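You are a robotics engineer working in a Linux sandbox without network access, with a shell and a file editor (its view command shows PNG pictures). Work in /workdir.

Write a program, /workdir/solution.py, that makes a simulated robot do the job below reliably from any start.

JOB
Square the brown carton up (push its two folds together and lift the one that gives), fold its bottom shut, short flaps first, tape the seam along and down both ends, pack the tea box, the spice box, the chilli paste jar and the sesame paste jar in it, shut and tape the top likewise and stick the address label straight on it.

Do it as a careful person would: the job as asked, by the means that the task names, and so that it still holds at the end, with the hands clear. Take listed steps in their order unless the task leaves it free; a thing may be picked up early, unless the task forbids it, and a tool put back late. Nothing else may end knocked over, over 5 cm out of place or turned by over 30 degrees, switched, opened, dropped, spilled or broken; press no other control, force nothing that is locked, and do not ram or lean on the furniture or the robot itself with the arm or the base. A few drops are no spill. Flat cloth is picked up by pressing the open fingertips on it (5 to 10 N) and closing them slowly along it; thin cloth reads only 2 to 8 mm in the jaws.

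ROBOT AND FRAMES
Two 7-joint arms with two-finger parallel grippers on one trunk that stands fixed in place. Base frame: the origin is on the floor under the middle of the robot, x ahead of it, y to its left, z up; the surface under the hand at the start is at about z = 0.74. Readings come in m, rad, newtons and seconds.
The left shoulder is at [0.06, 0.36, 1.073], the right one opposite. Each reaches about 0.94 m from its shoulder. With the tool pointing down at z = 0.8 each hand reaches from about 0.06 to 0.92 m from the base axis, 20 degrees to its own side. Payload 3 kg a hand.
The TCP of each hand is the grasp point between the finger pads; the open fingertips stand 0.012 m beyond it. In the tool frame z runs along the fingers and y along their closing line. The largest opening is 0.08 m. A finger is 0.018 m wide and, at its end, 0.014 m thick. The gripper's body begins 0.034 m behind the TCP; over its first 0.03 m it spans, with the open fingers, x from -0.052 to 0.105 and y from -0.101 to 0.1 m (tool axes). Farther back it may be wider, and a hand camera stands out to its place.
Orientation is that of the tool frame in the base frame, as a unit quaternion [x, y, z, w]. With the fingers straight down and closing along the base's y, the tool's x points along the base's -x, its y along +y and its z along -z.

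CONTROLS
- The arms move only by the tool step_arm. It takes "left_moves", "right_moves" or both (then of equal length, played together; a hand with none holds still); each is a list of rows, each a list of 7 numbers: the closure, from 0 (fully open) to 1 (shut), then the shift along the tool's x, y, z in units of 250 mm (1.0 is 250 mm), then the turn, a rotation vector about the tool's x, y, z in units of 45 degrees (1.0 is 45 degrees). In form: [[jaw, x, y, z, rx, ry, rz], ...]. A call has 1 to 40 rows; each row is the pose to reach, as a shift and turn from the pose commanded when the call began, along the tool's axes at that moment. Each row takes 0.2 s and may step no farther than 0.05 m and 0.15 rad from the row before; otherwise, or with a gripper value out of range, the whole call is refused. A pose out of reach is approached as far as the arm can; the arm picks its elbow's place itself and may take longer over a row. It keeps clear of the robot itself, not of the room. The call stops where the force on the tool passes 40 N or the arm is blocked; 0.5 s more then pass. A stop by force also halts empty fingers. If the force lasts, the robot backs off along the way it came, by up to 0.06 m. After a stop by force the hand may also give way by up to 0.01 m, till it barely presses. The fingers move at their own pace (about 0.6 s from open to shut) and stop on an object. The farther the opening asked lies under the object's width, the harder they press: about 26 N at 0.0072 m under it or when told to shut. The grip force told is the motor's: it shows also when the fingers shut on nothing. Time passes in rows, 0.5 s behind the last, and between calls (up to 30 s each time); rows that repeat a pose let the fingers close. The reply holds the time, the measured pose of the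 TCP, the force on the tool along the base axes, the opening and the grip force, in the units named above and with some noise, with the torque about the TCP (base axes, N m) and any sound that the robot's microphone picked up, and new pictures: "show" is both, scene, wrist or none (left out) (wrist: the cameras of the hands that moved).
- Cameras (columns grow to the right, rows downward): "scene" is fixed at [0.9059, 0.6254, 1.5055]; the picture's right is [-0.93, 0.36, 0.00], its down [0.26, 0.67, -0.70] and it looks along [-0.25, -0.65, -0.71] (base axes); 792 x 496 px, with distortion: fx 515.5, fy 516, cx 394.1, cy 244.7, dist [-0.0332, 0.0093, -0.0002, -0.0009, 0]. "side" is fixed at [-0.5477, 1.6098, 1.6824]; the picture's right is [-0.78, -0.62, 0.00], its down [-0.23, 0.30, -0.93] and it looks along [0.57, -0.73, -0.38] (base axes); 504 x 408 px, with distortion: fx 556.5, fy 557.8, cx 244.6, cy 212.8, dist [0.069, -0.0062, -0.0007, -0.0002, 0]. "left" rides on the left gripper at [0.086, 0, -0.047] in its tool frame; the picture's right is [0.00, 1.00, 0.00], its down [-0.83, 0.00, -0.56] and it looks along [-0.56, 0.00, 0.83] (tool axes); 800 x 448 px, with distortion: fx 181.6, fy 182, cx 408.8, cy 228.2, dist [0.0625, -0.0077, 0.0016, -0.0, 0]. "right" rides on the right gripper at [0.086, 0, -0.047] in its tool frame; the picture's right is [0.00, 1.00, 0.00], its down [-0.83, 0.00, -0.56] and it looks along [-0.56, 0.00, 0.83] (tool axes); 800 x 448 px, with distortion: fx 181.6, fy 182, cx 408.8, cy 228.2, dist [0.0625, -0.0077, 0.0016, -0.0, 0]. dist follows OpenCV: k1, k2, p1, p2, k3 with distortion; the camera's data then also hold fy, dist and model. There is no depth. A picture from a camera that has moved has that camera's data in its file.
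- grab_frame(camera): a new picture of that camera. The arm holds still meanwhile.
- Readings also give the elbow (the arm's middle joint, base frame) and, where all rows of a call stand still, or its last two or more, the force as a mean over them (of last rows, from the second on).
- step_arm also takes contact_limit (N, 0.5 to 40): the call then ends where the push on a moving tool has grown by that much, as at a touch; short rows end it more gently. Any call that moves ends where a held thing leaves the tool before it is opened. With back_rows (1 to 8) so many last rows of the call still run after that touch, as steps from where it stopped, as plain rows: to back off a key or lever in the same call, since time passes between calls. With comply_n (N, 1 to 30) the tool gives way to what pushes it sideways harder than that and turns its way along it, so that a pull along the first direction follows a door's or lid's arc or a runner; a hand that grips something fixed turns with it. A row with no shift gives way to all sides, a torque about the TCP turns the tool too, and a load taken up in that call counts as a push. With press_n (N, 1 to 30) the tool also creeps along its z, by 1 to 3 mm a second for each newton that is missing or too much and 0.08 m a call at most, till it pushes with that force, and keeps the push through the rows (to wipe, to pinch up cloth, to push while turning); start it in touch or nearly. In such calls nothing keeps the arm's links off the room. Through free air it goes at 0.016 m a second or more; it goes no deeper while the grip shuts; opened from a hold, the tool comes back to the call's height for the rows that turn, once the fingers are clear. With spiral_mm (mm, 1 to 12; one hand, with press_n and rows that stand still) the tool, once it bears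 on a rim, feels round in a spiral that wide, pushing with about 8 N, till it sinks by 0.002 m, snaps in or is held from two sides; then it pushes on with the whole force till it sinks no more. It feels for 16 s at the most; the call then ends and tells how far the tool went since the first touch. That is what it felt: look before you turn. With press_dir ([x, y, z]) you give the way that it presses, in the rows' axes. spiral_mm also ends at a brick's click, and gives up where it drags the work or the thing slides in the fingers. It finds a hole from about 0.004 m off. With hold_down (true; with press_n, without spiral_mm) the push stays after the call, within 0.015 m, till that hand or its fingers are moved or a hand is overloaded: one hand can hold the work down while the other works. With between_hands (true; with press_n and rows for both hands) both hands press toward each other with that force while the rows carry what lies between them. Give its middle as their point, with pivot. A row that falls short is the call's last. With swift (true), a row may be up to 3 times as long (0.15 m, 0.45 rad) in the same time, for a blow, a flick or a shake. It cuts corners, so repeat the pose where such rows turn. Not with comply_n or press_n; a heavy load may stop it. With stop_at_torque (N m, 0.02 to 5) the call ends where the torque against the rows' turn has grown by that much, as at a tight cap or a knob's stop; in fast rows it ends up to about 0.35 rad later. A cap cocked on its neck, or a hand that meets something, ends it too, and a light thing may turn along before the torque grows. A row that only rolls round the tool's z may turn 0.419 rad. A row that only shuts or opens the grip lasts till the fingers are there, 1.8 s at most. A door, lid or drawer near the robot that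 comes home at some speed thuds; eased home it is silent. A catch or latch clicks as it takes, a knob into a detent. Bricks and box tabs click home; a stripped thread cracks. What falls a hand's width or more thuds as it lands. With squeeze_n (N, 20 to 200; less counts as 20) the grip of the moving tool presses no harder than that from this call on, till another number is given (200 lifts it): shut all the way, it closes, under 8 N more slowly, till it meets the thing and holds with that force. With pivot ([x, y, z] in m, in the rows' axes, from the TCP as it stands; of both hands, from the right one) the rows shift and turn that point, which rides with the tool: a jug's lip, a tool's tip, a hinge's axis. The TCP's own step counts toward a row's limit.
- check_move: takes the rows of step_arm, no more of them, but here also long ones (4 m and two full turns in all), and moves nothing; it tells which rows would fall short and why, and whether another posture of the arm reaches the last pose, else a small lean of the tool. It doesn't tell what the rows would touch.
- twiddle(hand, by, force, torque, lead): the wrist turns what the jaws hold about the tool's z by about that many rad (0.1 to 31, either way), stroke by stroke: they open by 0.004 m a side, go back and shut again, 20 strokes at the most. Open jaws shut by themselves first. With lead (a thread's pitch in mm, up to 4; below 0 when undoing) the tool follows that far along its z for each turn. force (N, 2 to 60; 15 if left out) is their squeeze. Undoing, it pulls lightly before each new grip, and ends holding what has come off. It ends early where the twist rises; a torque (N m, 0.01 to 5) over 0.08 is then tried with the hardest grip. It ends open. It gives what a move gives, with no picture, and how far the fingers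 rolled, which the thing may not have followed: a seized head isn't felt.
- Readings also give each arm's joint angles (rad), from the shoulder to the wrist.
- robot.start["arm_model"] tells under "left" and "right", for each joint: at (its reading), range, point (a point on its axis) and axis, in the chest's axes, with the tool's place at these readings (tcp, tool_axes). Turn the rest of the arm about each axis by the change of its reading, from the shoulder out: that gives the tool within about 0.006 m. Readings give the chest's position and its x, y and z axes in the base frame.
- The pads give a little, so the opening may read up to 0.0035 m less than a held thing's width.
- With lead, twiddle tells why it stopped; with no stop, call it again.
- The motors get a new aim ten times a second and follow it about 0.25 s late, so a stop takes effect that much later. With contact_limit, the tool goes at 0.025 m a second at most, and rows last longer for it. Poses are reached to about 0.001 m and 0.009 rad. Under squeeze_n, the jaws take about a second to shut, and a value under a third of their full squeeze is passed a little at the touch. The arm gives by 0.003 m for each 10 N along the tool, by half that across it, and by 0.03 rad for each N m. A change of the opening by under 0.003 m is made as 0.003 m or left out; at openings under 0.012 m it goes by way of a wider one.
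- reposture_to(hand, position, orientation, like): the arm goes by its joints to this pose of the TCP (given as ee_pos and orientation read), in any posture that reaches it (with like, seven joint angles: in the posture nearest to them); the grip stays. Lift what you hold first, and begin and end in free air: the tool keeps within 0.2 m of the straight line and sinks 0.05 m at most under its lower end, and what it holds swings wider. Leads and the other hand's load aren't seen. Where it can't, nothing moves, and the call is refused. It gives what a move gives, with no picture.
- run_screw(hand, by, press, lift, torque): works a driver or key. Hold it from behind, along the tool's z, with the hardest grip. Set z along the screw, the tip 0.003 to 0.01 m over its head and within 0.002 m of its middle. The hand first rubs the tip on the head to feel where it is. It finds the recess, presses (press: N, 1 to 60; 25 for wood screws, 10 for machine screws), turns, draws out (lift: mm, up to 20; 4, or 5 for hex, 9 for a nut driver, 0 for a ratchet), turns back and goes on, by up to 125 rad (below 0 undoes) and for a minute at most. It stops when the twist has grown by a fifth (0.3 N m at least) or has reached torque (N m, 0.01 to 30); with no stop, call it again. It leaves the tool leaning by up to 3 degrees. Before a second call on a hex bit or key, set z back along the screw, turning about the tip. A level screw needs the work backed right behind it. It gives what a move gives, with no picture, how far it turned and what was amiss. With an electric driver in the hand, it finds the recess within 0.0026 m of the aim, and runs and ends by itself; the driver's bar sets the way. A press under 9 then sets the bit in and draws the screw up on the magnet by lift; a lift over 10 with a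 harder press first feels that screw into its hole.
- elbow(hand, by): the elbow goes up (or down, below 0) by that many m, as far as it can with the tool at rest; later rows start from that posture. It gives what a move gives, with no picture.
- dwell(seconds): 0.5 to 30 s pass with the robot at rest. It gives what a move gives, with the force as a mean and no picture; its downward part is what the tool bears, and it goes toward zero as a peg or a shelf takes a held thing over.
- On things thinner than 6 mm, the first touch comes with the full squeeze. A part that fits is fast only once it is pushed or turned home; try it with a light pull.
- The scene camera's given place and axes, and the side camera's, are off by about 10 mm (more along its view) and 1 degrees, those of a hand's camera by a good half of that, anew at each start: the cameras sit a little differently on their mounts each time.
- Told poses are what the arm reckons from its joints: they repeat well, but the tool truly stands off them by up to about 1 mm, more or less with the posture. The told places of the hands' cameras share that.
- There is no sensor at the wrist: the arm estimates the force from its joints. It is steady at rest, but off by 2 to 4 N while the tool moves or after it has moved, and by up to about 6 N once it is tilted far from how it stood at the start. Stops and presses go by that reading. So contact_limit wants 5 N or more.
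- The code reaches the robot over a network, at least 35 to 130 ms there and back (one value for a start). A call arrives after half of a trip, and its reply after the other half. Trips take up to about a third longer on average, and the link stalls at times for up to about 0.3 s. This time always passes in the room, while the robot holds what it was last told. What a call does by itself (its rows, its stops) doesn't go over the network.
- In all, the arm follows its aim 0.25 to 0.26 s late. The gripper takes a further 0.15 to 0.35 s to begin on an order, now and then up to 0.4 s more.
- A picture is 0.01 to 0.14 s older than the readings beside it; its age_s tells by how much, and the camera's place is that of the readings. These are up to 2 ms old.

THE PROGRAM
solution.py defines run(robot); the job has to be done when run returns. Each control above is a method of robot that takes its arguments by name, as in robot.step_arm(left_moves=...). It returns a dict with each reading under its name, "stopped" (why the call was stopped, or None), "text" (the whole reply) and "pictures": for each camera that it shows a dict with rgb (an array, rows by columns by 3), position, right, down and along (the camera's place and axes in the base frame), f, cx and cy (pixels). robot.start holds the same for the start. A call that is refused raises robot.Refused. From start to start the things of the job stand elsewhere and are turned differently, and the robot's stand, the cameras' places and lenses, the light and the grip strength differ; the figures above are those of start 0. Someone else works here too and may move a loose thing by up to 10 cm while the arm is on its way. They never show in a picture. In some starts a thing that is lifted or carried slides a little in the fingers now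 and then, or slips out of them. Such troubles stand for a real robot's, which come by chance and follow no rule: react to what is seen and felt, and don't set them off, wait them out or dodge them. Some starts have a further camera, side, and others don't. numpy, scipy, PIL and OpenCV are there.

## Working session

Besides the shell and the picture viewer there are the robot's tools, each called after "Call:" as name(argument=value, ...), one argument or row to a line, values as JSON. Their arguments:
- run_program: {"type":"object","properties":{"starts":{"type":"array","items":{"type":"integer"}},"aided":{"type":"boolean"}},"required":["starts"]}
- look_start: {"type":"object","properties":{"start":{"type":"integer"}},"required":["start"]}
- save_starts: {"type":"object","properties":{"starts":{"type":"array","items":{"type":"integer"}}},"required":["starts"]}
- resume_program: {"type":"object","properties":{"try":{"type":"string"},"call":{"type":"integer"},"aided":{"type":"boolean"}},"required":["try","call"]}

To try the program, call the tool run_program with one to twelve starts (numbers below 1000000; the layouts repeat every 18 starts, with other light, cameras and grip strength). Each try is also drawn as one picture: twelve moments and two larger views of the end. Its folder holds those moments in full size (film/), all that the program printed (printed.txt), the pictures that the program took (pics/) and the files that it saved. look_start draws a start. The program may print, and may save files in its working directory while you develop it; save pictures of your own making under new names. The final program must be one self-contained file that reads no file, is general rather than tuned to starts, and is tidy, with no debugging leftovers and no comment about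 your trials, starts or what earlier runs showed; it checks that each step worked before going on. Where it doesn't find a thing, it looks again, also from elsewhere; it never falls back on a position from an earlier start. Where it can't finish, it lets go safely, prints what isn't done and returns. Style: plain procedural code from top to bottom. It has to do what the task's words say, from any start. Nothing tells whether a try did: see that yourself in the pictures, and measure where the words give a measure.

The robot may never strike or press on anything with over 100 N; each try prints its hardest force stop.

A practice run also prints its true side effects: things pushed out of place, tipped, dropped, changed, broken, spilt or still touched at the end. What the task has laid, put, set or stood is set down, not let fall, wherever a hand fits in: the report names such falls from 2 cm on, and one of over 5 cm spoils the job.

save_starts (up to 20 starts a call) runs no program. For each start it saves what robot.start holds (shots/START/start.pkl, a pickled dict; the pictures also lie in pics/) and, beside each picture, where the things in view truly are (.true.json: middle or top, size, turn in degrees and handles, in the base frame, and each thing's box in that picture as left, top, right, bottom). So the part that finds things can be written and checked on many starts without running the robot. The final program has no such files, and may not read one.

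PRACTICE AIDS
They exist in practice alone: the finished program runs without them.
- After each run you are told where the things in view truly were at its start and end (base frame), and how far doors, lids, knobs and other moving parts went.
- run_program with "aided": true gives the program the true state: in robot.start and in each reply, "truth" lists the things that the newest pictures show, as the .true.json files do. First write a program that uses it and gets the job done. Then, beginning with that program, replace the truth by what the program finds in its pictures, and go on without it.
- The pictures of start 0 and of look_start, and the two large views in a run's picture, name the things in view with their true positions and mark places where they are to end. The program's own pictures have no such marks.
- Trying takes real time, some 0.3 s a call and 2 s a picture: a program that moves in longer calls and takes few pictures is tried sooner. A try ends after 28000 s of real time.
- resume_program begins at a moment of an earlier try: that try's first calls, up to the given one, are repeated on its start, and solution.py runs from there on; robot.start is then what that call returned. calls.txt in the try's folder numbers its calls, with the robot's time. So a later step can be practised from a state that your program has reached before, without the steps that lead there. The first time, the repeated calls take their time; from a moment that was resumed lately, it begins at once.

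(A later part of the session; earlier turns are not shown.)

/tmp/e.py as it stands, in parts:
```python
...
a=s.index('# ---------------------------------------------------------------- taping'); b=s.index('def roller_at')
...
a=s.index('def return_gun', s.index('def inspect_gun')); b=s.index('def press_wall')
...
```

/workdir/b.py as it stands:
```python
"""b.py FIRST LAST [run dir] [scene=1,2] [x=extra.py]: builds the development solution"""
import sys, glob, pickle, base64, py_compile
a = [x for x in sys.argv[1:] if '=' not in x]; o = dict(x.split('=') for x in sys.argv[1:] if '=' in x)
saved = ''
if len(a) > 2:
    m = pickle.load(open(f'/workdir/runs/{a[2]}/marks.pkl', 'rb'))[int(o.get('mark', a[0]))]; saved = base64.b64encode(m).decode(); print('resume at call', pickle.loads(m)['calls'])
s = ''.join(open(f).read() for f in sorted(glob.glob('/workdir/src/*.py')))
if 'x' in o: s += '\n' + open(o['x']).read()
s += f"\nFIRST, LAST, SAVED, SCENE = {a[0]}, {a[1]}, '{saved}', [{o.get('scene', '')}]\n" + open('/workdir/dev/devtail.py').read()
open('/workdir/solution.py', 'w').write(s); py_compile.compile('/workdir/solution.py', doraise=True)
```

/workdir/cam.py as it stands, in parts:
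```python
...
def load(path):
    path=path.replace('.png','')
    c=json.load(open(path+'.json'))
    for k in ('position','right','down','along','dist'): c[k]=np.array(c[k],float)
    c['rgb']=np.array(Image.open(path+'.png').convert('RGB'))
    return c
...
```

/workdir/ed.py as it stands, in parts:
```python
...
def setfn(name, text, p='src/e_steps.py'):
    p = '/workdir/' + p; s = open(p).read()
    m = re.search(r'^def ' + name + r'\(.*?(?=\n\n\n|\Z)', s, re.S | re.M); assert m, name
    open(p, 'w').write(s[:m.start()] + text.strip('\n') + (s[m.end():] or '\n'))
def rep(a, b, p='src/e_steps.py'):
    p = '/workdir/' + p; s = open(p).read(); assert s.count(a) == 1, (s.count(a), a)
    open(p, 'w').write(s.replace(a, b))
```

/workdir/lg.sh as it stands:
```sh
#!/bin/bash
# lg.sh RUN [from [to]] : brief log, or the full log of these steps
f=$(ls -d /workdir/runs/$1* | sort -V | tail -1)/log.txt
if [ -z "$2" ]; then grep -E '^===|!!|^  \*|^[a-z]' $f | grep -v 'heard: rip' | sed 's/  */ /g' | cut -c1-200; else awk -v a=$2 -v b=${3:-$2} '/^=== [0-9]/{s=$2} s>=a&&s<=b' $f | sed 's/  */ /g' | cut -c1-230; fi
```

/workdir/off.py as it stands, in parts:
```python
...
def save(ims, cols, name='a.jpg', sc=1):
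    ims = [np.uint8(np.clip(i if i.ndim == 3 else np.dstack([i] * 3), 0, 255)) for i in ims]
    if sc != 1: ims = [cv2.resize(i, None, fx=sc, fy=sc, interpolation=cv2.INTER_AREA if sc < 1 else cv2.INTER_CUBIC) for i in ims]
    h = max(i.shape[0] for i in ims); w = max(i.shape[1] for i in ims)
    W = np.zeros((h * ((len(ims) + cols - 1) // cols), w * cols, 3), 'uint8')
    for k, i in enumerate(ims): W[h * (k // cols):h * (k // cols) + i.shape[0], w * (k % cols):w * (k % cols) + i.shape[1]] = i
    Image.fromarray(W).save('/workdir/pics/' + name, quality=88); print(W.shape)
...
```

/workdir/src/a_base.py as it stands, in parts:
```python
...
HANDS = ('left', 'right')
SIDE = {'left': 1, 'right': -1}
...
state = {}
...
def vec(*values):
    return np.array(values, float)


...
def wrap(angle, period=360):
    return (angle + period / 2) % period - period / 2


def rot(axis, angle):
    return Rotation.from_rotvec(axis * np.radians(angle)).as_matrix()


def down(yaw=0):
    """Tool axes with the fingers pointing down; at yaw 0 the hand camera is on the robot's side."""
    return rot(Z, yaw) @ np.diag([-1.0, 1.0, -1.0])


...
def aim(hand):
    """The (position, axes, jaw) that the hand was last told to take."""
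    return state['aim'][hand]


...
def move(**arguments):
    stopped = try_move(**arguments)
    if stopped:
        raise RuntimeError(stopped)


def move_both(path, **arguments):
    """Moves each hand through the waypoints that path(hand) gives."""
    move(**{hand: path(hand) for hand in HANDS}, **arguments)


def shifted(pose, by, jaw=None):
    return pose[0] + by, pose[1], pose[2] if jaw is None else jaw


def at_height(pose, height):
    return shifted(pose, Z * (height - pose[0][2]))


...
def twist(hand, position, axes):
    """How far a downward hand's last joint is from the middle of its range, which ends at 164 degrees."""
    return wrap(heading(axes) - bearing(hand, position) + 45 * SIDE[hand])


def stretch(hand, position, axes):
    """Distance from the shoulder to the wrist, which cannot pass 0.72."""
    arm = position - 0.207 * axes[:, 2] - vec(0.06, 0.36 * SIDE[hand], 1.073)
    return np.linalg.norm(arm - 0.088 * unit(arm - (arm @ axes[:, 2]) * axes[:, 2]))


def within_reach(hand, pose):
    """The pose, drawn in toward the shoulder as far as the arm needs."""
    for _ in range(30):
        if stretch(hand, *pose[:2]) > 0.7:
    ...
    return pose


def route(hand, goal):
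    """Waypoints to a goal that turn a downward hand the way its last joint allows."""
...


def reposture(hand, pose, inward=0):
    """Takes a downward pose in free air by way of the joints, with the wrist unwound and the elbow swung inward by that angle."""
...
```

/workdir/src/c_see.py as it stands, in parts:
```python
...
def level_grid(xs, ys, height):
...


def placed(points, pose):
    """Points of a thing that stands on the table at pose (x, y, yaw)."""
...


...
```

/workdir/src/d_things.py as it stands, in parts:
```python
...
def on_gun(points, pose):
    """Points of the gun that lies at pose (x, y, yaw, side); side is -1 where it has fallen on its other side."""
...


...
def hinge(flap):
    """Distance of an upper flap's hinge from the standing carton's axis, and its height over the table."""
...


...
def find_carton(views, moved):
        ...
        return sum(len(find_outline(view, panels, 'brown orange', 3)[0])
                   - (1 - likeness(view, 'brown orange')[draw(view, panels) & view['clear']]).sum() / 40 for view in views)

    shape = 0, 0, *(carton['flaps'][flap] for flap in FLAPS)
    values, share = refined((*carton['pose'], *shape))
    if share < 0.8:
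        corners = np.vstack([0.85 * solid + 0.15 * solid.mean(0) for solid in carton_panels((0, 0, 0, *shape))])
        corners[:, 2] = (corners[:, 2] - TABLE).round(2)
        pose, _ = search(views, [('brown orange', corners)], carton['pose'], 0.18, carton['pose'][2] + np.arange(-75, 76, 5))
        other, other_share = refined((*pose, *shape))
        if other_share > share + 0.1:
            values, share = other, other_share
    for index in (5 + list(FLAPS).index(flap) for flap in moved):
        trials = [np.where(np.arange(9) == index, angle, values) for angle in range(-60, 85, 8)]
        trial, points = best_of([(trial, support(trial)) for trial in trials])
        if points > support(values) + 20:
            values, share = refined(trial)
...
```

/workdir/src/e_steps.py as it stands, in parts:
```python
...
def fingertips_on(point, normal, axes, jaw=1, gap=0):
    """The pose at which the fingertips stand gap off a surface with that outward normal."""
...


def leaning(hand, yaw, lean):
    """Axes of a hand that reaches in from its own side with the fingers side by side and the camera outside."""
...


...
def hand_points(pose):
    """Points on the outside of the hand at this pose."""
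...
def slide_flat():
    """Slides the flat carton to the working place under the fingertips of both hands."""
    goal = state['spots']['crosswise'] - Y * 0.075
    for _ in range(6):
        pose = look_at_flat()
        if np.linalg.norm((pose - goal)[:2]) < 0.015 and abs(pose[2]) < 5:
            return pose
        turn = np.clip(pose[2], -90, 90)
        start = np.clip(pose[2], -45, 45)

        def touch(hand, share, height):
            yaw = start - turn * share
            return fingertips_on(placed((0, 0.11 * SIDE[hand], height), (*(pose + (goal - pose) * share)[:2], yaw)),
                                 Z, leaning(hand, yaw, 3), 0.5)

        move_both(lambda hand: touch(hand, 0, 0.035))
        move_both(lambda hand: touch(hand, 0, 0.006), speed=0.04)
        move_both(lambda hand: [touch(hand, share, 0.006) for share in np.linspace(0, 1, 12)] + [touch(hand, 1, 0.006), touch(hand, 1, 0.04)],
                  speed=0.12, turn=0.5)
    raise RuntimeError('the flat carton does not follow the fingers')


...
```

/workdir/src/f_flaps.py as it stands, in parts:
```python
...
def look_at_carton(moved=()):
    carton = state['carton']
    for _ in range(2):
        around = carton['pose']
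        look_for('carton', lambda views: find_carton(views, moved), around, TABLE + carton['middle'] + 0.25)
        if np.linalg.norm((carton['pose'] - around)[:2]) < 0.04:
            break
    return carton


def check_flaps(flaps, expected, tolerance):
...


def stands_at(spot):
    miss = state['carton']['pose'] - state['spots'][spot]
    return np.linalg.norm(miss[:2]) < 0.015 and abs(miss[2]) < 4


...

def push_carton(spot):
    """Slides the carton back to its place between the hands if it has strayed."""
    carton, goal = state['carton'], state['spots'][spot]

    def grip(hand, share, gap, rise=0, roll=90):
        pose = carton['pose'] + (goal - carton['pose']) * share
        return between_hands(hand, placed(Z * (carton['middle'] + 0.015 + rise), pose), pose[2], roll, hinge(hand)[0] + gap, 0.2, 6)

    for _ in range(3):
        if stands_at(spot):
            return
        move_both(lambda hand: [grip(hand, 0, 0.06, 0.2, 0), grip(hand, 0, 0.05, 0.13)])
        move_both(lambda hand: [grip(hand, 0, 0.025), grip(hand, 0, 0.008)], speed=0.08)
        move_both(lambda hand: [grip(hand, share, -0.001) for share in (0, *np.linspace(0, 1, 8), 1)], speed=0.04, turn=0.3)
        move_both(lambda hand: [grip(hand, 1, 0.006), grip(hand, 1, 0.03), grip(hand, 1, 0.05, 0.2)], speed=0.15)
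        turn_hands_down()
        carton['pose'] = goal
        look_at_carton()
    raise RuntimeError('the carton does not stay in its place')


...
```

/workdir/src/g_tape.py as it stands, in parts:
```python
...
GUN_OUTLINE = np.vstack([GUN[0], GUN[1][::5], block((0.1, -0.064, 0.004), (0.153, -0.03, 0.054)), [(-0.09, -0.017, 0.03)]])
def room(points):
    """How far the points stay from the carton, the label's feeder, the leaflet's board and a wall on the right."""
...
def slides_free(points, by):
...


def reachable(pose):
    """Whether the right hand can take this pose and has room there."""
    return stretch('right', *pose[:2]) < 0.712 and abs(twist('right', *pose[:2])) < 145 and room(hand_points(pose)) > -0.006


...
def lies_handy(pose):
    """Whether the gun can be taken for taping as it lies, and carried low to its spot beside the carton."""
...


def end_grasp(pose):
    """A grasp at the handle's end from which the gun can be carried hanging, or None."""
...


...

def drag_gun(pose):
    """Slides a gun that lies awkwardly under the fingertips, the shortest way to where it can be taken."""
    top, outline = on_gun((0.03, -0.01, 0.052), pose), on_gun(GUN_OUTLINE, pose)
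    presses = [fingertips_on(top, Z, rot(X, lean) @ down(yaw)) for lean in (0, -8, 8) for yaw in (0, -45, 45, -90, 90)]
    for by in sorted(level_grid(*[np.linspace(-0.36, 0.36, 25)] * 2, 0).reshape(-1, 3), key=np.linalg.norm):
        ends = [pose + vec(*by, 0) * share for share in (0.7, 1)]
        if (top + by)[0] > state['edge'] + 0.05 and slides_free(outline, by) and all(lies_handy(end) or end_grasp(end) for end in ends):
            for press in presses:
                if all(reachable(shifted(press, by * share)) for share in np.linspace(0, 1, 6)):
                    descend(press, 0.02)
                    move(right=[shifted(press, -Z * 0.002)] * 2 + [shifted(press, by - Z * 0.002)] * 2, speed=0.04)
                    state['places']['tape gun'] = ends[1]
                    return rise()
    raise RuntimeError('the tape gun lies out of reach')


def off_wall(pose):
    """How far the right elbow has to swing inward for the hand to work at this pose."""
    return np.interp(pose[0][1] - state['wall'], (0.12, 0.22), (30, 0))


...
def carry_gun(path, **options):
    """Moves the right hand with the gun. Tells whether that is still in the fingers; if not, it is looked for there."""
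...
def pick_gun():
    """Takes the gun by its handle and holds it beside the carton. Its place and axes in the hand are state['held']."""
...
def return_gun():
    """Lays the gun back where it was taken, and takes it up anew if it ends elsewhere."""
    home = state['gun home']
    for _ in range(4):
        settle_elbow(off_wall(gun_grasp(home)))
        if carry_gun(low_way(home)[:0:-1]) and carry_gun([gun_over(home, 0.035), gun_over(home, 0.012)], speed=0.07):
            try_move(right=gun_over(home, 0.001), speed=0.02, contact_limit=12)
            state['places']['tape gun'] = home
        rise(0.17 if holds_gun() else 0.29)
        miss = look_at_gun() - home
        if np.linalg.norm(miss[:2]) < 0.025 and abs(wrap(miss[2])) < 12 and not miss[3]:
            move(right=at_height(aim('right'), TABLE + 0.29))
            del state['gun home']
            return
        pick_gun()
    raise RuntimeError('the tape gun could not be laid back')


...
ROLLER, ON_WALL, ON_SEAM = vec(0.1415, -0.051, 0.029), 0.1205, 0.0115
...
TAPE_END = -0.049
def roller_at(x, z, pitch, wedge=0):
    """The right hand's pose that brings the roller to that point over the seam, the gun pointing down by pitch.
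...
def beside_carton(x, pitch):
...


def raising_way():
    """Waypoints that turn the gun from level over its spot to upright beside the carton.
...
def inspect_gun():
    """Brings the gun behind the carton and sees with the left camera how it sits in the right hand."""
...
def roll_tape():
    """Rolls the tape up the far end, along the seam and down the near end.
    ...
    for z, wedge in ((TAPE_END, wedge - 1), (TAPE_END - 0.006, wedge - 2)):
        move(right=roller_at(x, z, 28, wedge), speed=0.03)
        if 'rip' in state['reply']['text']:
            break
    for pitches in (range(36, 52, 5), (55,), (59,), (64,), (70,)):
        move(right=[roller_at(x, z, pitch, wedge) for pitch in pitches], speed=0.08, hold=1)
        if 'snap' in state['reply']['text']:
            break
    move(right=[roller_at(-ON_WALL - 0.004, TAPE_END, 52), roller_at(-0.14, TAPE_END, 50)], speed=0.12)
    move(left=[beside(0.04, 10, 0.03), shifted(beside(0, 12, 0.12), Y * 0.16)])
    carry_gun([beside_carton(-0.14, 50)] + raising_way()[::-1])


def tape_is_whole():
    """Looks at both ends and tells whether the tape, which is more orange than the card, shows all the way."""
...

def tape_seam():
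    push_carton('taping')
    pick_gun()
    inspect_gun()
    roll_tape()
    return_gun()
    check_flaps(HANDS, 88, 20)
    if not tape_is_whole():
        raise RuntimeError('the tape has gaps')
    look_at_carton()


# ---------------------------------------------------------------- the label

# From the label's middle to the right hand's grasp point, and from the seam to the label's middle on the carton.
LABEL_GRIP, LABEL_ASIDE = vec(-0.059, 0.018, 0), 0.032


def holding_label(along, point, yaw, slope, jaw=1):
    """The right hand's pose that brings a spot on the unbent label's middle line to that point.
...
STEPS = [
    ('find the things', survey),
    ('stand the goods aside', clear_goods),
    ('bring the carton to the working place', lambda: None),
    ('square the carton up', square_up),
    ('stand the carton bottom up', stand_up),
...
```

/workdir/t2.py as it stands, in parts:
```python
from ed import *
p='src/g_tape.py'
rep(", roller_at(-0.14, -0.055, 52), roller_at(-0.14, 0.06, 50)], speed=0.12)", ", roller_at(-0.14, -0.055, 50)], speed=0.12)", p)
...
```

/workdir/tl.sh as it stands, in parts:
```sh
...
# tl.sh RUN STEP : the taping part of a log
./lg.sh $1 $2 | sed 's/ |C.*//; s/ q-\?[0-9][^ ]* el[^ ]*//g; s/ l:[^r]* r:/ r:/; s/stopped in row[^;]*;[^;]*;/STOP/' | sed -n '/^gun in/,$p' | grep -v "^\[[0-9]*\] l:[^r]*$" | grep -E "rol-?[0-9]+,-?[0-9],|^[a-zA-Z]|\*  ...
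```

```bash
cd /workdir && ./lg.sh 072_start34 8 | sed 's/stopped in row//; s/; the comm.*//' | sed -n '6,40p' | cut -c1-200; python3 -c "
from PIL import Image
im=Image.open('runs/072_start34/film.png'); w,h=im.size
im.crop((0,int(h*0.6),w//2,h)).convert('RGB').save('pics/a.jpg',quality=85)"
```

```text
[93] r:599,-469,769 F0,1,0 w48 q-0.4,0.6,0.2,2.3,0.3,0.1,-0.9 el283,-442,1297 
[94] r:599,-469,769 F-0,1,1 w22 q-0.4,0.6,0.2,2.3,0.3,0.1,-0.9 el282,-443,1297 !!rol201,-459,-150 T0.43 a0.0 
[95] r:576,-197,848 F-1,-1,-5 w22 !!rol172,-258,-118 T0.16 a-0.0 
[96] r:621,-137,1026 e-141,-165,-26 F-0,1,-2 w0 !! 14 (right hand): the held thing left the tool
failed move:136 < inspect_gun:1466 < tape_seam:1569 < go:1816 RuntimeError:  14 (right hand): the held thing left the tool
Trying again to tape the bottom:  14 (right hand): the held thing left the tool
[97] l:565,180,1060 F1,-1,0 w80 
[98] r:621,-136,1061 F-0,2,-2 w16 
[99] reposture_to l:551,360,1100 e-14,180,40 F0,-2,-0 w80 
[100] reposture_to r:550,-360,1100 e-71,-224,40 F-0,2,-2 w16 
[101] l:562,178,1116 F0,1,0 w80 r:561,-121,1116 F-1,-2,-0 w80 |C626,274,866 y84 t90 I549,282,911 w88 b:52/48/89/88 t:1/./0/.
 * carton False 581,28 y-0.0 sk2.4 48/55/79/80 (4 0) true 549,282,911 y84 t 88 b:52/48/89/88 t:1/./0/.
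[102] l:511,178,1166 F2,1,-1 w80 r:511,-122,1166 F-0,-0,-2 w80 |C626,274,866 y84 t90 I549,282,911 w88 b:52/48/89/88 t:./0/0/.
 * carton False 581,28 y-0.0 sk2.4 48/55/79/80 (18 -6) true 549,282,911 y84 t 88 b:52/48/89/88 t:./0/0/.
[103] l:460,178,1216 F0,0,-1 w80 r:461,-122,1216 F-1,1,-2 w80 |C626,274,866 y84 t90 I549,282,911 w88 b:52/48/89/88 t:././0/.
 * carton False 581,28 y-0.0 sk2.4 48/55/79/80 (46 0) true 549,282,911 y84 t 88 b:52/48/89/88 t:././0/.
Trying again to tape the bottom: the carton is not to be seen as it should be.
[104] l:461,178,1060 F1,-2,0 w80 
[105] r:461,-122,1060 F0,1,-1 w80 
[106] reposture_to l:550,359,1100 e89,180,40 F-1,0,0 w80 
[107] reposture_to r:550,-359,1100 e89,-237,40 F-1,-0,-1 w80 
[108] l:561,178,1116 F0,-1,1 w80 r:562,-121,1116 F1,-1,-1 w80 |C626,274,866 y84 t90 I549,282,911 w88 b:52/48/89/88 t:1/./0/.
 * carton False 581,28 y-0.0 sk2.4 48/55/79/80 (5 -0) true 549,282,911 y84 t 88 b:52/48/89/88 t:1/./0/.
[109] l:511,178,1166 F0,1,0 w80 r:512,-122,1166 F-1,0,0 w80 |C626,274,866 y84 t90 I549,282,911 w88 b:52/48/89/88 t:./0/0/.
 * carton False 581,28 y-0.0 sk2.4 48/55/79/80 (18 -6) true 549,282,911 y84 t 88 b:52/48/89/88 t:./0/0/.
[110] l:461,178,1216 F-0,-0,-2 w80 r:461,-122,1216 F0,-0,-2 w80 |C626,274,866 y84 t90 I549,282,911 w88 b:52/48/89/88 t:././0/.
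 * carton False 581,28 y-0.0 sk2.4 48/55/79/80 (22 -4) true 549,282,911 y84 t 88 b:52/48/89/88 t:././0/.
Could not tape the bottom: the carton is not to be seen as it should be. Not done: tape the bottom; turn the carton over; turn the carton crosswise; spread the top's short flaps; turn the carton lengt
[111] l:462,178,1060 F1,-0,1 w80 
[112] r:461,-122,1061 F1,0,-1 w80 
[113] reposture_to l:550,359,1100 e89,180,40 F1,-2,-1 w80 
[114] reposture_to r:550,-359,1100 e89,-237,40 F0,1,-2 w80 
```

View /workdir/pics/a.jpg

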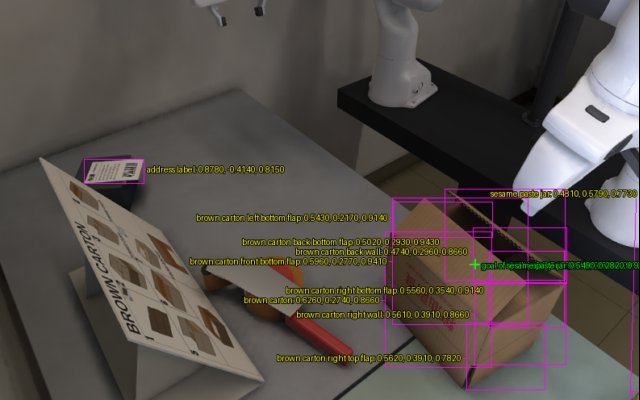

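```bash
cd /workdir && cat > /tmp/p.py <<'E'
import sys; sys.path.insert(0,'/workdir')
from ed import *
A='src/a_base.py'; G='src/g_tape.py'; F='src/f_flaps.py'; D='src/d_things.py'
rep("carton['pose'], 0.18, carton['pose'][2] + np.arange(-75, 76, 5))","carton['pose'], 0.32, carton['pose'][2] + np.arange(-90, 90, 5))",D)
setfn('stands_at','''def stands_at(spot, slack=1):
    miss = state['carton']['pose'] - state['spots'][spot]
    return np.linalg.norm(miss[:2]) < 0.015 * slack and abs(miss[2]) < 4 * slack
''',F)
rep('''def push_carton(spot):
''','''def swing_carton(goal):
    """Takes a carton that stands far askew between the leaning fingers of both hands, and turns it toward the goal."""
    carton, start = state['carton'], state['carton']['pose']
    yaw = wrap(start[2] + 12, 90) - 12
    half, across = hinge('left' if abs(wrap(start[2] - yaw, 180)) < 45 else 'far')[0], rot(Z, yaw) @ Y
    shift, turn = across * (across @ (goal - start)) * (abs(yaw) < 15), np.clip(yaw + goal[2] - start[2], -62, 38) - yaw

    def grip(hand, slid, turned, gap=0, rise=0):
        outward = rot(Z, turn * turned) @ across * SIDE[hand]
        point = placed(Z * (carton['middle'] + rise), start) + shift * slid + outward * half
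        return fingertips_on(point, outward, leaning(hand, yaw + turn * turned, 45), 0, gap + 0.001)

    move_both(lambda hand: grip(hand, 0, 0, 0.04, 0.14))
    move_both(lambda hand: grip(hand, 0, 0, 0.02), speed=0.08)
    move_both(lambda hand: [grip(hand, 0, 0)] + [grip(hand, 1, share) for share in np.linspace(0, 1, 12)], speed=0.04)
    move_both(lambda hand: [grip(hand, 1, 1, 0.02), grip(hand, 1, 1, 0.04, 0.14)], speed=0.1)
    carton['pose'] = start + shift + Z * turn


def push_carton(spot, slack=1):
''',F)
rep('''    for _ in range(3):
        if stands_at(spot):
            return
''','''    for _ in range(6):
        if stands_at(spot, slack):
            return
        if abs(carton['pose'][2] - goal[2]) > 20:
            swing_carton(goal)
            look_at_carton()
            continue
''',F)
setfn('tape_seam','''def tape_seam():
    """Tapes the upper seam and lays the gun back. After a trouble it goes on with what is left to do."""
    if 'gun home' in state and ('rolled' in state or not stands_at('taping')):
        pick_gun()
        return_gun()
        look_at_carton()
    if 'rolled' not in state:
        push_carton('taping')
        pick_gun()
        inspect_gun()
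        roll_tape()
        return_gun()
        look_at_carton(HANDS)
    push_carton('taping', 3)
    del state['rolled']
    if not tape_is_whole():
        raise RuntimeError('the tape has gaps')
    check_flaps(HANDS, 88, 20)
''',G)
rep('''    move(right=[roller_at(-ON_WALL - 0.004, TAPE_END, 52)''','''    state['rolled'] = True
    state['carton']['flaps'].update(left=88, right=88)
    move(right=[roller_at(-ON_WALL - 0.004, TAPE_END, 52)''',G)
rep("    carry_gun([beside_carton(-0.14, 50)] + raising_way()[::-1])","    move(right=[beside_carton(-0.14, 50)] + raising_way()[::-1])",G)
rep('''        for _ in range(2):
            if trouble:''','''        for _ in range(4):
            if trouble:''',G)
E
python3 /tmp/p.py; python3 - <<'E'
import pickle
m=pickle.load(open('/workdir/runs/072_start34/marks.pkl','rb')); R=pickle.load(open('/workdir/runs/072_start34/replies.pkl','rb'))
s=pickle.loads(R[101][1]); s['calls']=101; m[50]=pickle.dumps(s); pickle.dump(m,open('/workdir/runs/072_start34/marks.pkl','wb')); print(s.keys())
E
cat > x6.py <<'E'
_t = tape_seam
def first():
    if 'x6' not in state:
        state['x6'] = 1; look_at_carton(HANDS)
    _t()
STEPS[8] = ('tape', first)
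E
python3 b.py 8 8 072_start34 mark=50 x=x6.py
```

```text
dict_keys(['mount', 'packed', 'wall', 'aim', 'grey', 'note', 'edge', 'spots', 'bays', 'board', 'places', 'gun start', 'waiting', 'tube', 'carton', 'held', 'gun home', 'calls'])
resume at call 101
```

Call:
resume_program(
  try="072_start34",
  call=101,
  aided=true,
)

```text
start 34: the program ran to its end; ended at 365 s after 33 calls; force stops 0; side effects: none; picture: runs/079_start34/film.png
truly, at the start (base frame, m): brown carton middle [0.588, -0.111, 0.742], turned -84.0 degrees; tea box middle [0.584, 0.057, 0.777], turned 99.0 degrees; brown carton inside top [0.544, -0.116, 0.819], turned -84.0 degrees; spice box middle [0.471, 0.188, 0.775], turned 24.0 degrees; chilli paste jar middle [0.676, 0.174, 0.777], turned 82.0 degrees; sesame paste jar middle [0.791, 0.091, 0.773], turned 139.0 degrees; address label middle [0.878, -0.414, 0.815], turned -122.0 degrees; brown carton back bottom flap middle [0.515, -0.27, 0.751], turned to 0.0 degrees (shut 90.0, open 0.0); brown carton back wall middle [0.603, -0.261, 0.751], turned to 178.0 degrees (shut 90.0, open 0.0); brown carton front bottom flap middle [0.5, -0.12, 0.742], turned to 0.0 degrees (shut 90.0, open 0.0); brown carton left bottom flap middle [0.501, -0.09, 0.748], turned to 0.0 degrees (shut 90.0, open 0.0); brown carton left wall middle [0.585, -0.081, 0.748], turned to 2.0 degrees (shut 90.0, open 0.0); brown carton back top flap middle [0.692, -0.252, 0.751], turned to 0.0 degrees (shut 90.0, open 0.0); brown carton front top flap middle [0.677, -0.103, 0.742], turned to 0.0 degrees (shut 90.0, open 0.0); red tape gun middle [0.633, -0.437, 0.769], turned 22.0 degrees; brown carton left top flap middle [0.67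, -0.073, 0.748], turned to 0.0 degrees (shut 90.0, open 0.0)
truly, at the end (base frame, m): brown carton middle [0.626, 0.274, 0.866], turned 84.0 degrees; tea box middle [0.58, 0.685, 0.777], turned 90.0 degrees; brown carton inside top [0.549, 0.282, 0.911], turned 84.0 degrees; spice box middle [0.48, 0.686, 0.775], turned 90.0 degrees; chilli paste jar middle [0.581, 0.58, 0.777], turned 84.0 degrees; sesame paste jar middle [0.481, 0.579, 0.773], turned 135.0 degrees; address label middle [0.878, -0.414, 0.815], turned -122.0 degrees; brown carton back bottom flap middle [0.502, 0.293, 0.943], turned to 48.0 degrees (shut 90.0, open 0.0); brown carton front bottom flap middle [0.596, 0.277, 0.941], turned to 52.3 degrees (shut 90.0, open 0.0); brown carton right bottom flap middle [0.556, 0.354, 0.914], turned to 88.5 degrees (shut 90.0, open 0.0); brown carton left bottom flap middle [0.543, 0.217, 0.914], turned to 88.6 degrees (shut 90.0, open 0.0); brown carton right wall middle [0.561, 0.391, 0.866], turned to 87.9 degrees (shut 90.0, open 0.0); brown carton back wall middle [0.474, 0.296, 0.866], turned to 92.1 degrees (shut 90.0, open 0.0); brown carton left wall middle [0.538, 0.179, 0.866], turned to 87.9 degrees (shut 90.0, open 0.0); brown carton right top flap middle [0.562, 0.391, 0.782], turned to -0.0 degrees (shut 90.0, open 0.0); brown carton back top flap middle [0.474, 0.296, 0.778], turned to 0.4 degrees (shut 90.0, open 0.0)
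truly, parts that move: brown carton back bottom flap turns from 90 (shut) to 0 (open) degrees: 0 at the start, 0 to 90.3 on the way, 48 at the end; brown carton back wall turns from 90 (shut) to 0 (open) degrees: 178 at the start, 45 to 178 on the way, 92.1 at the end; brown carton front bottom flap turns from 90 (shut) to 0 (open) degrees: 0 at the start, 0 to 90.4 on the way, 52.3 at the end; brown carton left bottom flap turns from 90 (shut) to 0 (open) degrees: 0 at the start, 0 to 108.3 on the way, 88.6 at the end; brown carton left wall turns from 90 (shut) to 0 (open) degrees: 2 at the start, 2 to 135 on the way, 87.9 at the end; brown carton back top flap turns from 90 (shut) to 0 (open) degrees: 0 at the start, -0.3 to 0.6 on the way, 0.4 at the end; brown carton front top flap turns from 90 (shut) to 0 (open) degrees: 0 at the start, 0 to 2.5 on the way, 0.6 at the end; brown carton left top flap turns from 90 (shut) to 0 (open) degrees: 0 at the start, 0 to 0 on the way, 0 at the end
```

```bash
cd /workdir && ./lg.sh 079 | grep -v '!!rol' | sed 's/stopped in row//; s/; the comm.*//' | cut -c1-190 | head -40
```

```text
=== 8 tape t=269.5
 * carton True 551,285 y83.1 sk2.1 49/53/79/74 (92 -1) true 549,282,911 y84 t 88 b:52/48/89/88 t:1/./0/.
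 * carton True 550,286 y83.6 sk2.5 49/53/76/73 (94 0) true 549,282,911 y84 t 88 b:52/48/89/88 t:././0/-0
 * gun 754,71 -72.4 -1.0 (50 82 60) 
 * gun 759,76 -73.5 -1.0 (48 92 60) true 761,74,767 y-75 t176 
failed drag_gun:1465 < pick_gun:1557 < tape_seam:1727 < first:1934 RuntimeError: the tape gun lies out of reach
 * carton True 550,285 y83.6 sk2.4 49/52/75/73 (96 0) true 549,282,911 y84 t 88 b:52/48/89/88 t:././0/-0
=== 8 tape t=298.0
 * gun 765,79 -74.2 -1.0 (48 92 62) true 765,78,767 y-76 t176 
failed drag_gun:1465 < pick_gun:1557 < tape_seam:1727 < first:1934 RuntimeError: the tape gun lies out of reach
 * carton True 550,286 y83.6 sk2.5 49/53/75/73 (95 0) true 549,282,911 y84 t 88 b:52/48/89/88 t:././0/-0
=== 8 tape t=315.4
 * gun 770,83 -75.0 -1.0 (48 91 63) true 771,82,767 y-77 t176 
failed drag_gun:1465 < pick_gun:1557 < tape_seam:1727 < first:1934 RuntimeError: the tape gun lies out of reach
 * carton True 549,286 y83.5 sk2.5 49/52/75/73 (96 0) true 549,282,911 y84 t 88 b:52/48/89/88 t:././0/-0
=== 8 tape t=334.0
 * gun 774,86 -75.6 -1.0 (47 91 62) true 776,85,767 y-78 t176 
failed drag_gun:1465 < pick_gun:1557 < tape_seam:1727 < first:1934 RuntimeError: the tape gun lies out of reach
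 * carton True 549,286 y83.6 sk2.5 49/53/75/73 (96 0) true 549,282,911 y84 t 88 b:52/48/89/88 t:././0/-0
=== 8 tape t=351.1
 * gun 780,90 -76.8 -1.0 (48 91 63) true 782,88,767 y-79 t176 
failed drag_gun:1465 < pick_gun:1557 < tape_seam:1727 < first:1934 RuntimeError: the tape gun lies out of reach
```

```bash
cd /workdir && cat > /tmp/p.py <<'E'
import sys; sys.path.insert(0,'/workdir')
from ed import *
A='src/a_base.py'; G='src/g_tape.py'; F='src/f_flaps.py'; D='src/d_things.py'
setfn('reachable','''def reachable(pose, hand='right'):
    """Whether the hand can take this pose and has room there."""
    return stretch(hand, *pose[:2]) < 0.712 and abs(twist(hand, *pose[:2])) < 145 and room(hand_points(pose)) > -0.006
''',G)
setfn('drag_gun','''def drag_gun(pose):
    """Slides a gun that lies awkwardly under the fingertips, the shortest way to where it can be taken."""
    top, outline = on_gun((0.03, -0.01, 0.052), pose), on_gun(GUN_OUTLINE, pose)
    presses = [(fingertips_on(top, Z, lean @ down(yaw)), hand) for hand in HANDS[::-1]
               for lean in (np.eye(3), rot(X, -8), rot(X, 8), rot(Y, -10)) for yaw in (0, -45, 45, -90, 90)]
    for by in sorted(level_grid(*[np.linspace(-0.42, 0.42, 29)] * 2, 0).reshape(-1, 3), key=np.linalg.norm):
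        ends = [pose + vec(*by, 0) * share for share in (0.7, 1)]
        if (top + by)[0] > state['edge'] + 0.05 and slides_free(outline, by) and all(lies_handy(end) or end_grasp(end) for end in ends):
            for press, hand in presses:
                if all(reachable(shifted(press, by * share), hand) for share in np.linspace(0, 1, 6)):
                    if hand == 'left':
                        park('right')
                    descend(press, 0.02, hand)
                    move(**{hand: [shifted(press, -Z * 0.002)] * 2 + [shifted(press, by - Z * 0.002)] * 2}, speed=0.04)
                    state['places']['tape gun'] = ends[1]
                    return rise() if hand == 'right' else park('left')
    raise RuntimeError('the tape gun lies out of reach')
''',G)
setfn('descend','''def descend(pose, gap=0, hand='right'):
    """Brings a hand from above to gap over a pose, slowly where a wall may be near."""
    aside = Y * max(0, state['wall'] + 0.13 - pose[0][1])
    move(**{hand: route(hand, within_reach(hand, at_height(shifted(pose, aside), aim(hand)[0][2]))) + [shifted(pose, aside + Z * 0.1)]})
    reposture(hand, aim(hand), off_wall(pose))
    move(**{hand: [shifted(pose, Z * 0.06), shifted(pose, Z * gap)]}, speed=0.05)
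''',G)
E
python3 /tmp/p.py; cat off.py | head -30; cat > gp.py <<'E'
"""offline: which gun poses have a plan"""
import glob,pickle,sys,time
exec(''.join(open(f).read() for f in sorted(glob.glob('src/*.py'))))
R=pickle.load(open(glob.glob('runs/'+sys.argv[1]+'*')[0]+'/replies.pkl','rb'))
n=[k for k in sorted(R) if 'held' in pickle.loads(R[k][1])][int(sys.argv[2])]
state.update(pickle.loads(R[n][1])); state['reply']=R[n][0]
print(state['places']['tape gun'],state['carton']['pose'],state['board'],state['spots'],state['edge'])
log=[]
move=lambda **k:None
descend=lambda p,g,h:log.append(h[0])
rise=lambda:None
park=lambda h:None
def plan(p):
    if lies_handy(p): return 'H'
    if end_grasp(p): return 'E'
    try: drag_gun(p); return log[-1]
    except RuntimeError: return '-'
t=time.time(); print(plan(state['places']['tape gun']),state['places']['tape gun'],time.time()-t)
if len(sys.argv)>3:
  for x in (.45,.55,.65,.75,.82):
    row=[]
    for y in (-.45,-.3,-.15,0,.12):
        s=''
        for yaw in range(0,360,45):
            p=vec(x,y,yaw,-1); s+=plan(p) if room(on_gun(GUN_OUTLINE,p))>-.005 and x>state['edge']+.03 else '.'
        row.append(s)
    print(x,*row)
E
python3 gp.py 079 4 all
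```

```text
import glob, json, pickle, time, sys, os
from PIL import Image
for f in sorted(glob.glob('/workdir/src/[a-g]_*.py')): exec(compile(open(f).read(), f, 'exec'))
np.set_printoptions(precision=4, suppress=True, linewidth=200)
def pic(path):
    c = json.load(open(path.replace('.png', '.json'))); c['rgb'] = np.array(Image.open(path).convert('RGB')); return c
def survey_views(s):
    d = f'/workdir/runs/026_start{s}'
    out = pickle.load(open(d + '/o.pkl', 'rb'))
    state['mount'] = {h: np.zeros(6) for h in HANDS}
    views = []; T = {}
    for f, (tr, poses) in zip(sorted(glob.glob(d + '/pics/*_left.png')), out):
        r = {'pictures': {h: pic(f.replace('left', h)) for h in HANDS}}
        for h in HANDS: r.update({h + '_ee_pos': poses[h][0], h + '_orientation': Rotation.from_matrix(poses[h][1]).as_quat(), h + '_width': .08})
        state['reply'] = r; views += take_views(HANDS)
        T.update({t['name']: t for t in tr})
    return views, T
STARTS = [18, 19, 20, 21, 25, 27, 28, 30, 31, 32, 33, 35]
def save(ims, cols, name='a.jpg', sc=1):
    ims = [np.uint8(np.clip(i if i.ndim == 3 else np.dstack([i] * 3), 0, 255)) for i in ims]
    if sc != 1: ims = [cv2.resize(i, None, fx=sc, fy=sc, interpolation=cv2.INTER_AREA if sc < 1 else cv2.INTER_CUBIC) for i in ims]
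    h = max(i.shape[0] for i in ims); w = max(i.shape[1] for i in ims)
    W = np.zeros((h * ((len(ims) + cols - 1) // cols), w * cols, 3), 'uint8')
    for k, i in enumerate(ims): W[h * (k // cols):h * (k // cols) + i.shape[0], w * (k % cols):w * (k % cols) + i.shape[1]] = i
    Image.fromarray(W).save('/workdir/pics/' + name, quality=88); print(W.shape)
def overlay(view, solids, colours, span=4, pad=25, size=400):
    e, n = find_outline(view, solids, colours, span)
    p = project(view, np.vstack(solids)); lo = np.clip(p.min(0) - pad, 0, [790, 440]).astype(int); hi = np.clip(p.max(0) + pad, lo + 8, [800, 448]).astype(int)
    k = size / max(hi - lo)
    im = cv2.resize(np.uint8(255 * (view['rgb'][lo[1]:hi[1], lo[0]:hi[0]] / 255) ** .75 * (.6 + .4 * view['clear'][lo[1]:hi[1], lo[0]:hi[0], None])), None, fx=k, fy=k, interpolation=cv2.INTER_CUBIC)
[  0.75921547   0.07579278 -73.46142094  -1.        ] [ 0.5495919   0.28568757 83.57684844] 0.8945338233339781 {'crosswise': array([0.56      , 0.03982668, 0.        ]), 'lengthwise': array([  0.56      ,   0.03982668, -10.        ]), 'taping': array([ 0.58,  0.03, -0.35]), 'gun': array([ 0.61, -0.18,  0.  ,  1.  ])} 0.3960000000000002
r [ 6.69215473e-01  1.57927801e-02 -7.34614209e+01 -1.00000000e+00] 0.06286811828613281
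0.45 Er.rE..E EEEEEEEE EEEEEEEE EEEEEEEE ...Er..E
0.55 Er.rE..E EEEEEEEE EEEEEEEE EEEEEEEr E....r..
0.65 Er.rE..E EEEEEEEE EEEEEEEE EEEEEEEE rE...rr.
0.75 ...r.... .EE..rE. .EEE.rE. .EEE.rr. .EE..rl.
0.82 ........ ..r..... ..E...r. ..E...-. ..l...l.
```

```bash
cd /workdir && python3 b.py 8 8 072_start34 mark=50 x=x6.py
```

```text
resume at call 101
```

Call:
resume_program(
  try="072_start34",
  call=101,
  aided=true,
)

```text
start 34: the program ran to its end; ended at 638 s after 137 calls; force stops 0; side effects: none; picture: runs/080_start34/film.png
truly, at the start (base frame, m): brown carton middle [0.588, -0.111, 0.742], turned -84.0 degrees; tea box middle [0.584, 0.057, 0.777], turned 99.0 degrees; brown carton inside top [0.544, -0.116, 0.819], turned -84.0 degrees; spice box middle [0.471, 0.188, 0.775], turned 24.0 degrees; chilli paste jar middle [0.676, 0.174, 0.777], turned 82.0 degrees; sesame paste jar middle [0.791, 0.091, 0.773], turned 139.0 degrees; address label middle [0.878, -0.414, 0.815], turned -122.0 degrees; brown carton back bottom flap middle [0.515, -0.27, 0.751], turned to 0.0 degrees (shut 90.0, open 0.0); brown carton back wall middle [0.603, -0.261, 0.751], turned to 178.0 degrees (shut 90.0, open 0.0); brown carton front bottom flap middle [0.5, -0.12, 0.742], turned to 0.0 degrees (shut 90.0, open 0.0); brown carton left bottom flap middle [0.501, -0.09, 0.748], turned to 0.0 degrees (shut 90.0, open 0.0); brown carton left wall middle [0.585, -0.081, 0.748], turned to 2.0 degrees (shut 90.0, open 0.0); brown carton back top flap middle [0.692, -0.252, 0.751], turned to 0.0 degrees (shut 90.0, open 0.0); brown carton front top flap middle [0.677, -0.103, 0.742], turned to 0.0 degrees (shut 90.0, open 0.0); red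 tape gun middle [0.633, -0.437, 0.769], turned 22.0 degrees; brown carton left top flap middle [0.67, -0.073, 0.748], turned to 0.0 degrees (shut 90.0, open 0.0)
truly, at the end (base frame, m): brown carton middle [0.555, -0.008, 0.866], turned -14.0 degrees; tea box middle [0.58, 0.685, 0.777], turned 90.0 degrees; brown carton inside top [0.574, 0.067, 0.911], turned -14.0 degrees; spice box middle [0.48, 0.686, 0.775], turned 90.0 degrees; chilli paste jar middle [0.581, 0.58, 0.777], turned 84.0 degrees; sesame paste jar middle [0.481, 0.579, 0.773], turned 135.0 degrees; address label middle [0.878, -0.414, 0.815], turned -122.0 degrees; brown carton back bottom flap middle [0.583, 0.104, 0.917], turned to 90.3 degrees (shut 90.0, open 0.0); brown carton back wall middle [0.593, 0.141, 0.866], turned to 90.1 degrees (shut 90.0, open 0.0); brown carton left bottom flap middle [0.507, 0.083, 0.913], turned to 90.0 degrees (shut 90.0, open 0.0); brown carton left wall middle [0.47, 0.093, 0.866], turned to 89.9 degrees (shut 90.0, open 0.0); brown carton right bottom flap middle [0.641, 0.05, 0.913], turned to 90.0 degrees (shut 90.0, open 0.0); red tape gun middle [0.583, -0.158, 0.789], turned 46.0 degrees; brown carton front bottom flap middle [0.565, 0.029, 0.917], turned to 90.2 degrees (shut 90.0, open 0.0); brown carton back top flap middle [0.592, 0.14, 0.778], turned to 1.8 degrees (shut 90.0, open 0.0); brown carton right wall middle [0.678, 0.041, 0.866], turned to 89.9 degrees (shut 90.0, open 0.0)
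truly, parts that move: brown carton back bottom flap turns from 90 (shut) to 0 (open) degrees: 0 at the start, 0 to 90.3 on the way, 90.3 at the end; brown carton back wall turns from 90 (shut) to 0 (open) degrees: 178 at the start, 90.1 to 178 on the way, 90.1 at the end; brown carton front bottom flap turns from 90 (shut) to 0 (open) degrees: 0 at the start, 0 to 90.3 on the way, 90.2 at the end; brown carton left bottom flap turns from 90 (shut) to 0 (open) degrees: 0 at the start, 0 to 90 on the way, 90 at the end; brown carton left wall turns from 90 (shut) to 0 (open) degrees: 2 at the start, 2 to 89.9 on the way, 89.9 at the end; brown carton back top flap turns from 90 (shut) to 0 (open) degrees: 0 at the start, 0 to 2.4 on the way, 1.8 at the end; brown carton front top flap turns from 90 (shut) to 0 (open) degrees: 0 at the start, -0.1 to 0.8 on the way, 0.2 at the end; brown carton left top flap turns from 90 (shut) to 0 (open) degrees: 0 at the start, 0 to 0 on the way, 0 at the end
```

```bash
cd /workdir && ./lg.sh 080 | grep -v '!!rol' | sed 's/stopped in row//; s/; the comm.*//' | cut -c1-170 | head -40
```

```text
=== 8 tape t=269.5
 * carton True 551,285 y83.2 sk2.1 49/53/79/74 (90 -1) true 549,282,911 y84 t 88 b:52/48/89/88 t:1/0/0/-0
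 * carton True 550,286 y83.6 sk2.4 49/53/77/73 (96 0) true 549,282,911 y84 t 88 b:52/48/89/88 t:././0/-0
 * gun 754,71 -71.9 -1.0 (48 76 64) true 758,73,767 y-75 t176 
 * gun 759,75 -73.4 -1.0 (48 92 61) true 760,74,767 y-75 t176 
 * gun 674,19 -76.1 -1.0 (47 92 69) true 674,18,769 y-76 t180 
[116] r:659,149,763 F0,-0,1 w48 Sr706 !!the right forearm leant on something, up to 23 N 
 * gun 614,-179 0.2 1.0 (87 74 89) true 614,-180,769 y0 t0 
 * gun 633,-435 22.1 1.0 (89 60 86) true 633,-436,769 y22 t0 
 * carton True 549,305 y84.5 sk0.9 48/52/75/72 (96 0) true 549,305,911 y84 t 90 b:52/48/87/87 t:././0/-0
 * carton True 506,68 y29.5 sk0.4 48/52/81/73 (90 -1) true 506,66,911 y29 t 90 b:51/48/87/87 t:./1/./-0
 * carton True 504,69 y-0.4 sk-0.2 48/50/75/72 (90 -1) true 504,67,911 y0 t 90 b:50/48/87/87 t:0/1/./.
 * carton True 581,30 y-0.6 sk0.3 48/50/74/72 (96 0) true 581,30,911 y-1 t 90 b:50/48/87/87 t:0/0/./.
 * gun 633,-435 22.2 1.0 (89 60 85) true 633,-436,769 y22 t0 
gun in hand [ 0.3 -0. 2.9] 0.59
slid 5.9 0.0
[191] l:624,87,932 e2,-0,7 F0,1,12 w80 r:368,33,1037 F-7,0,-4 w27 !!heard: snap; rol-85,-0,-25 T0.93 a0.8 
[194] r:599,-182,970 e7,16,19 F1,1,0 w0 !! 21 (right hand): the held thing left the tool
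failed move:136 < roll_tape:1708 < tape_seam:1737 < first:1937 RuntimeError:  21 (right hand): the held thing left the tool
 * carton True 574,67 y-14.4 sk-0.1 83/84/65/81 (81 -1) true 574,67,911 y-14 t 90 b:90/90/90/90 t:./2/./.
=== 8 tape t=532.5
 * gun None (44 76 23) true 583,-158,789 y46 t90 
 * gun None (35 79 23) true 583,-158,789 y46 t90 
 * gun None (33 81 25) true 583,-158,789 y46 t90 
 * gun None (53 75 27) true 583,-158,789 y46 t90 
failed seek:886 < look_at_gun:1442 < pick_gun:1548 < tape_seam:1730 RuntimeError: the tape gun is not to be found
 * carton True 574,67 y-14.4 sk-0.3 83/84/69/83 (85 -1) true 574,67,911 y-14 t 90 b:90/90/90/90 t:0/././.
=== 8 tape t=558.8
 * gun None (44 76 19) true 583,-158,789 y46 t90 
 * gun None (36 79 24) true 583,-158,789 y46 t90 
 * gun None (33 82 25) true 583,-158,789 y46 t90 
 * gun None (53 75 26) true 583,-158,789 y46 t90 
failed seek:886 < look_at_gun:1442 < pick_gun:1548 < tape_seam:1730 RuntimeError: the tape gun is not to be found
 * carton True 574,68 y-14.4 sk-0.4 84/85/70/83 (83 -1) true 574,67,911 y-14 t 90 b:90/90/90/90 t:0/././.
=== 8 tape t=585.6
 * gun None (44 76 23) true 583,-158,789 y46 t90 
 * gun None (35 80 23) true 583,-158,789 y46 t90 
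 * gun None (33 81 26) true 583,-158,789 y46 t90 
 * gun None (53 75 25) true 583,-158,789 y46 t90 
failed seek:886 < look_at_gun:1442 < pick_gun:1548 < tape_seam:1730 RuntimeError: the tape gun is not to be found
```

```bash
cd /workdir && ls runs/080_start34/pics/*right.png | tail -8 | tr '\n' ' '; python3 -c "
from PIL import Image
import glob
im=Image.open('runs/080_start34/film/'+sorted(__import__('os').listdir('runs/080_start34/film'))[-1]).convert('RGB'); print(im.size)
f=sorted(glob.glob('runs/080_start34/pics/*right.png'))
W=Image.new('RGB',(1200,400))
W.paste(im.crop((260,120,560,420)).resize((400,400),Image.BICUBIC),(0,0))
for k,g in enumerate((f[-4],f[-2])): W.paste(Image.open(g).convert('RGB').crop((280,0,520,240)).resize((400,400),Image.BICUBIC) if 0 else Image.open(g).convert('RGB').crop((280,208,520,448)).resize((400,400),Image.BICUBIC),(400+400*k,0))
W.save('pics/a.jpg',quality=85)"; ./lg.sh 080 8 | sed -n '/^\[113\]/,/^\[119\]/p;/^\[192\]/,/^\[194\]/p' | cut -c1-200
```

```text
runs/080_start34/pics/266_right.png runs/080_start34/pics/267_right.png runs/080_start34/pics/268_right.png runs/080_start34/pics/274_right.png runs/080_start34/pics/275_right.png runs/080_start34/pics/277_right.png runs/080_start34/pics/278_right.png runs/080_start34/pics/279_right.png (640, 400)
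[113] r:599,15,1030 F-0,0,-1 w80 |C626,274,866 y84 t90 I549,282,911 w88 b:52/48/89/88 t:1/0/0/-0
 * gun 674,19 -76.1 -1.0 (47 92 69) true 674,18,769 y-76 t180 
[114] r:659,149,865 F1,-1,-2 w48 
[115] reposture_to r:659,148,864 F0,0,-0 w48 
[116] r:659,149,763 F0,-0,1 w48 Sr706 !!the right forearm leant on something, up to 23 N 
[117] r:659,149,764 F0,-0,0 w22 Sr706 !!rol55,-94,-202 T0.01 a0.3 
[118] r:637,130,1064 F0,1,-6 w22 Sr704 !!rol33,-74,99 T0.21 a-0.1 
[119] r:641,-237,1060 F0,-0,-5 w22 !!rol-331,-119,94 T0.02 a0.1 
[192] l:624,87,932 e2,-0,7 F0,1,12 w80 r:346,33,1035 F2,2,-6 w26 !!rol-139,-1,-50 T0.34 a-0.2 
[193] l:582,247,1045 F-1,-0,-1 w80 
[194] r:599,-182,970 e7,16,19 F1,1,0 w0 !!stopped in row 21 (right hand): the held thing left the tool; the commanded pose is now the measured one 
```

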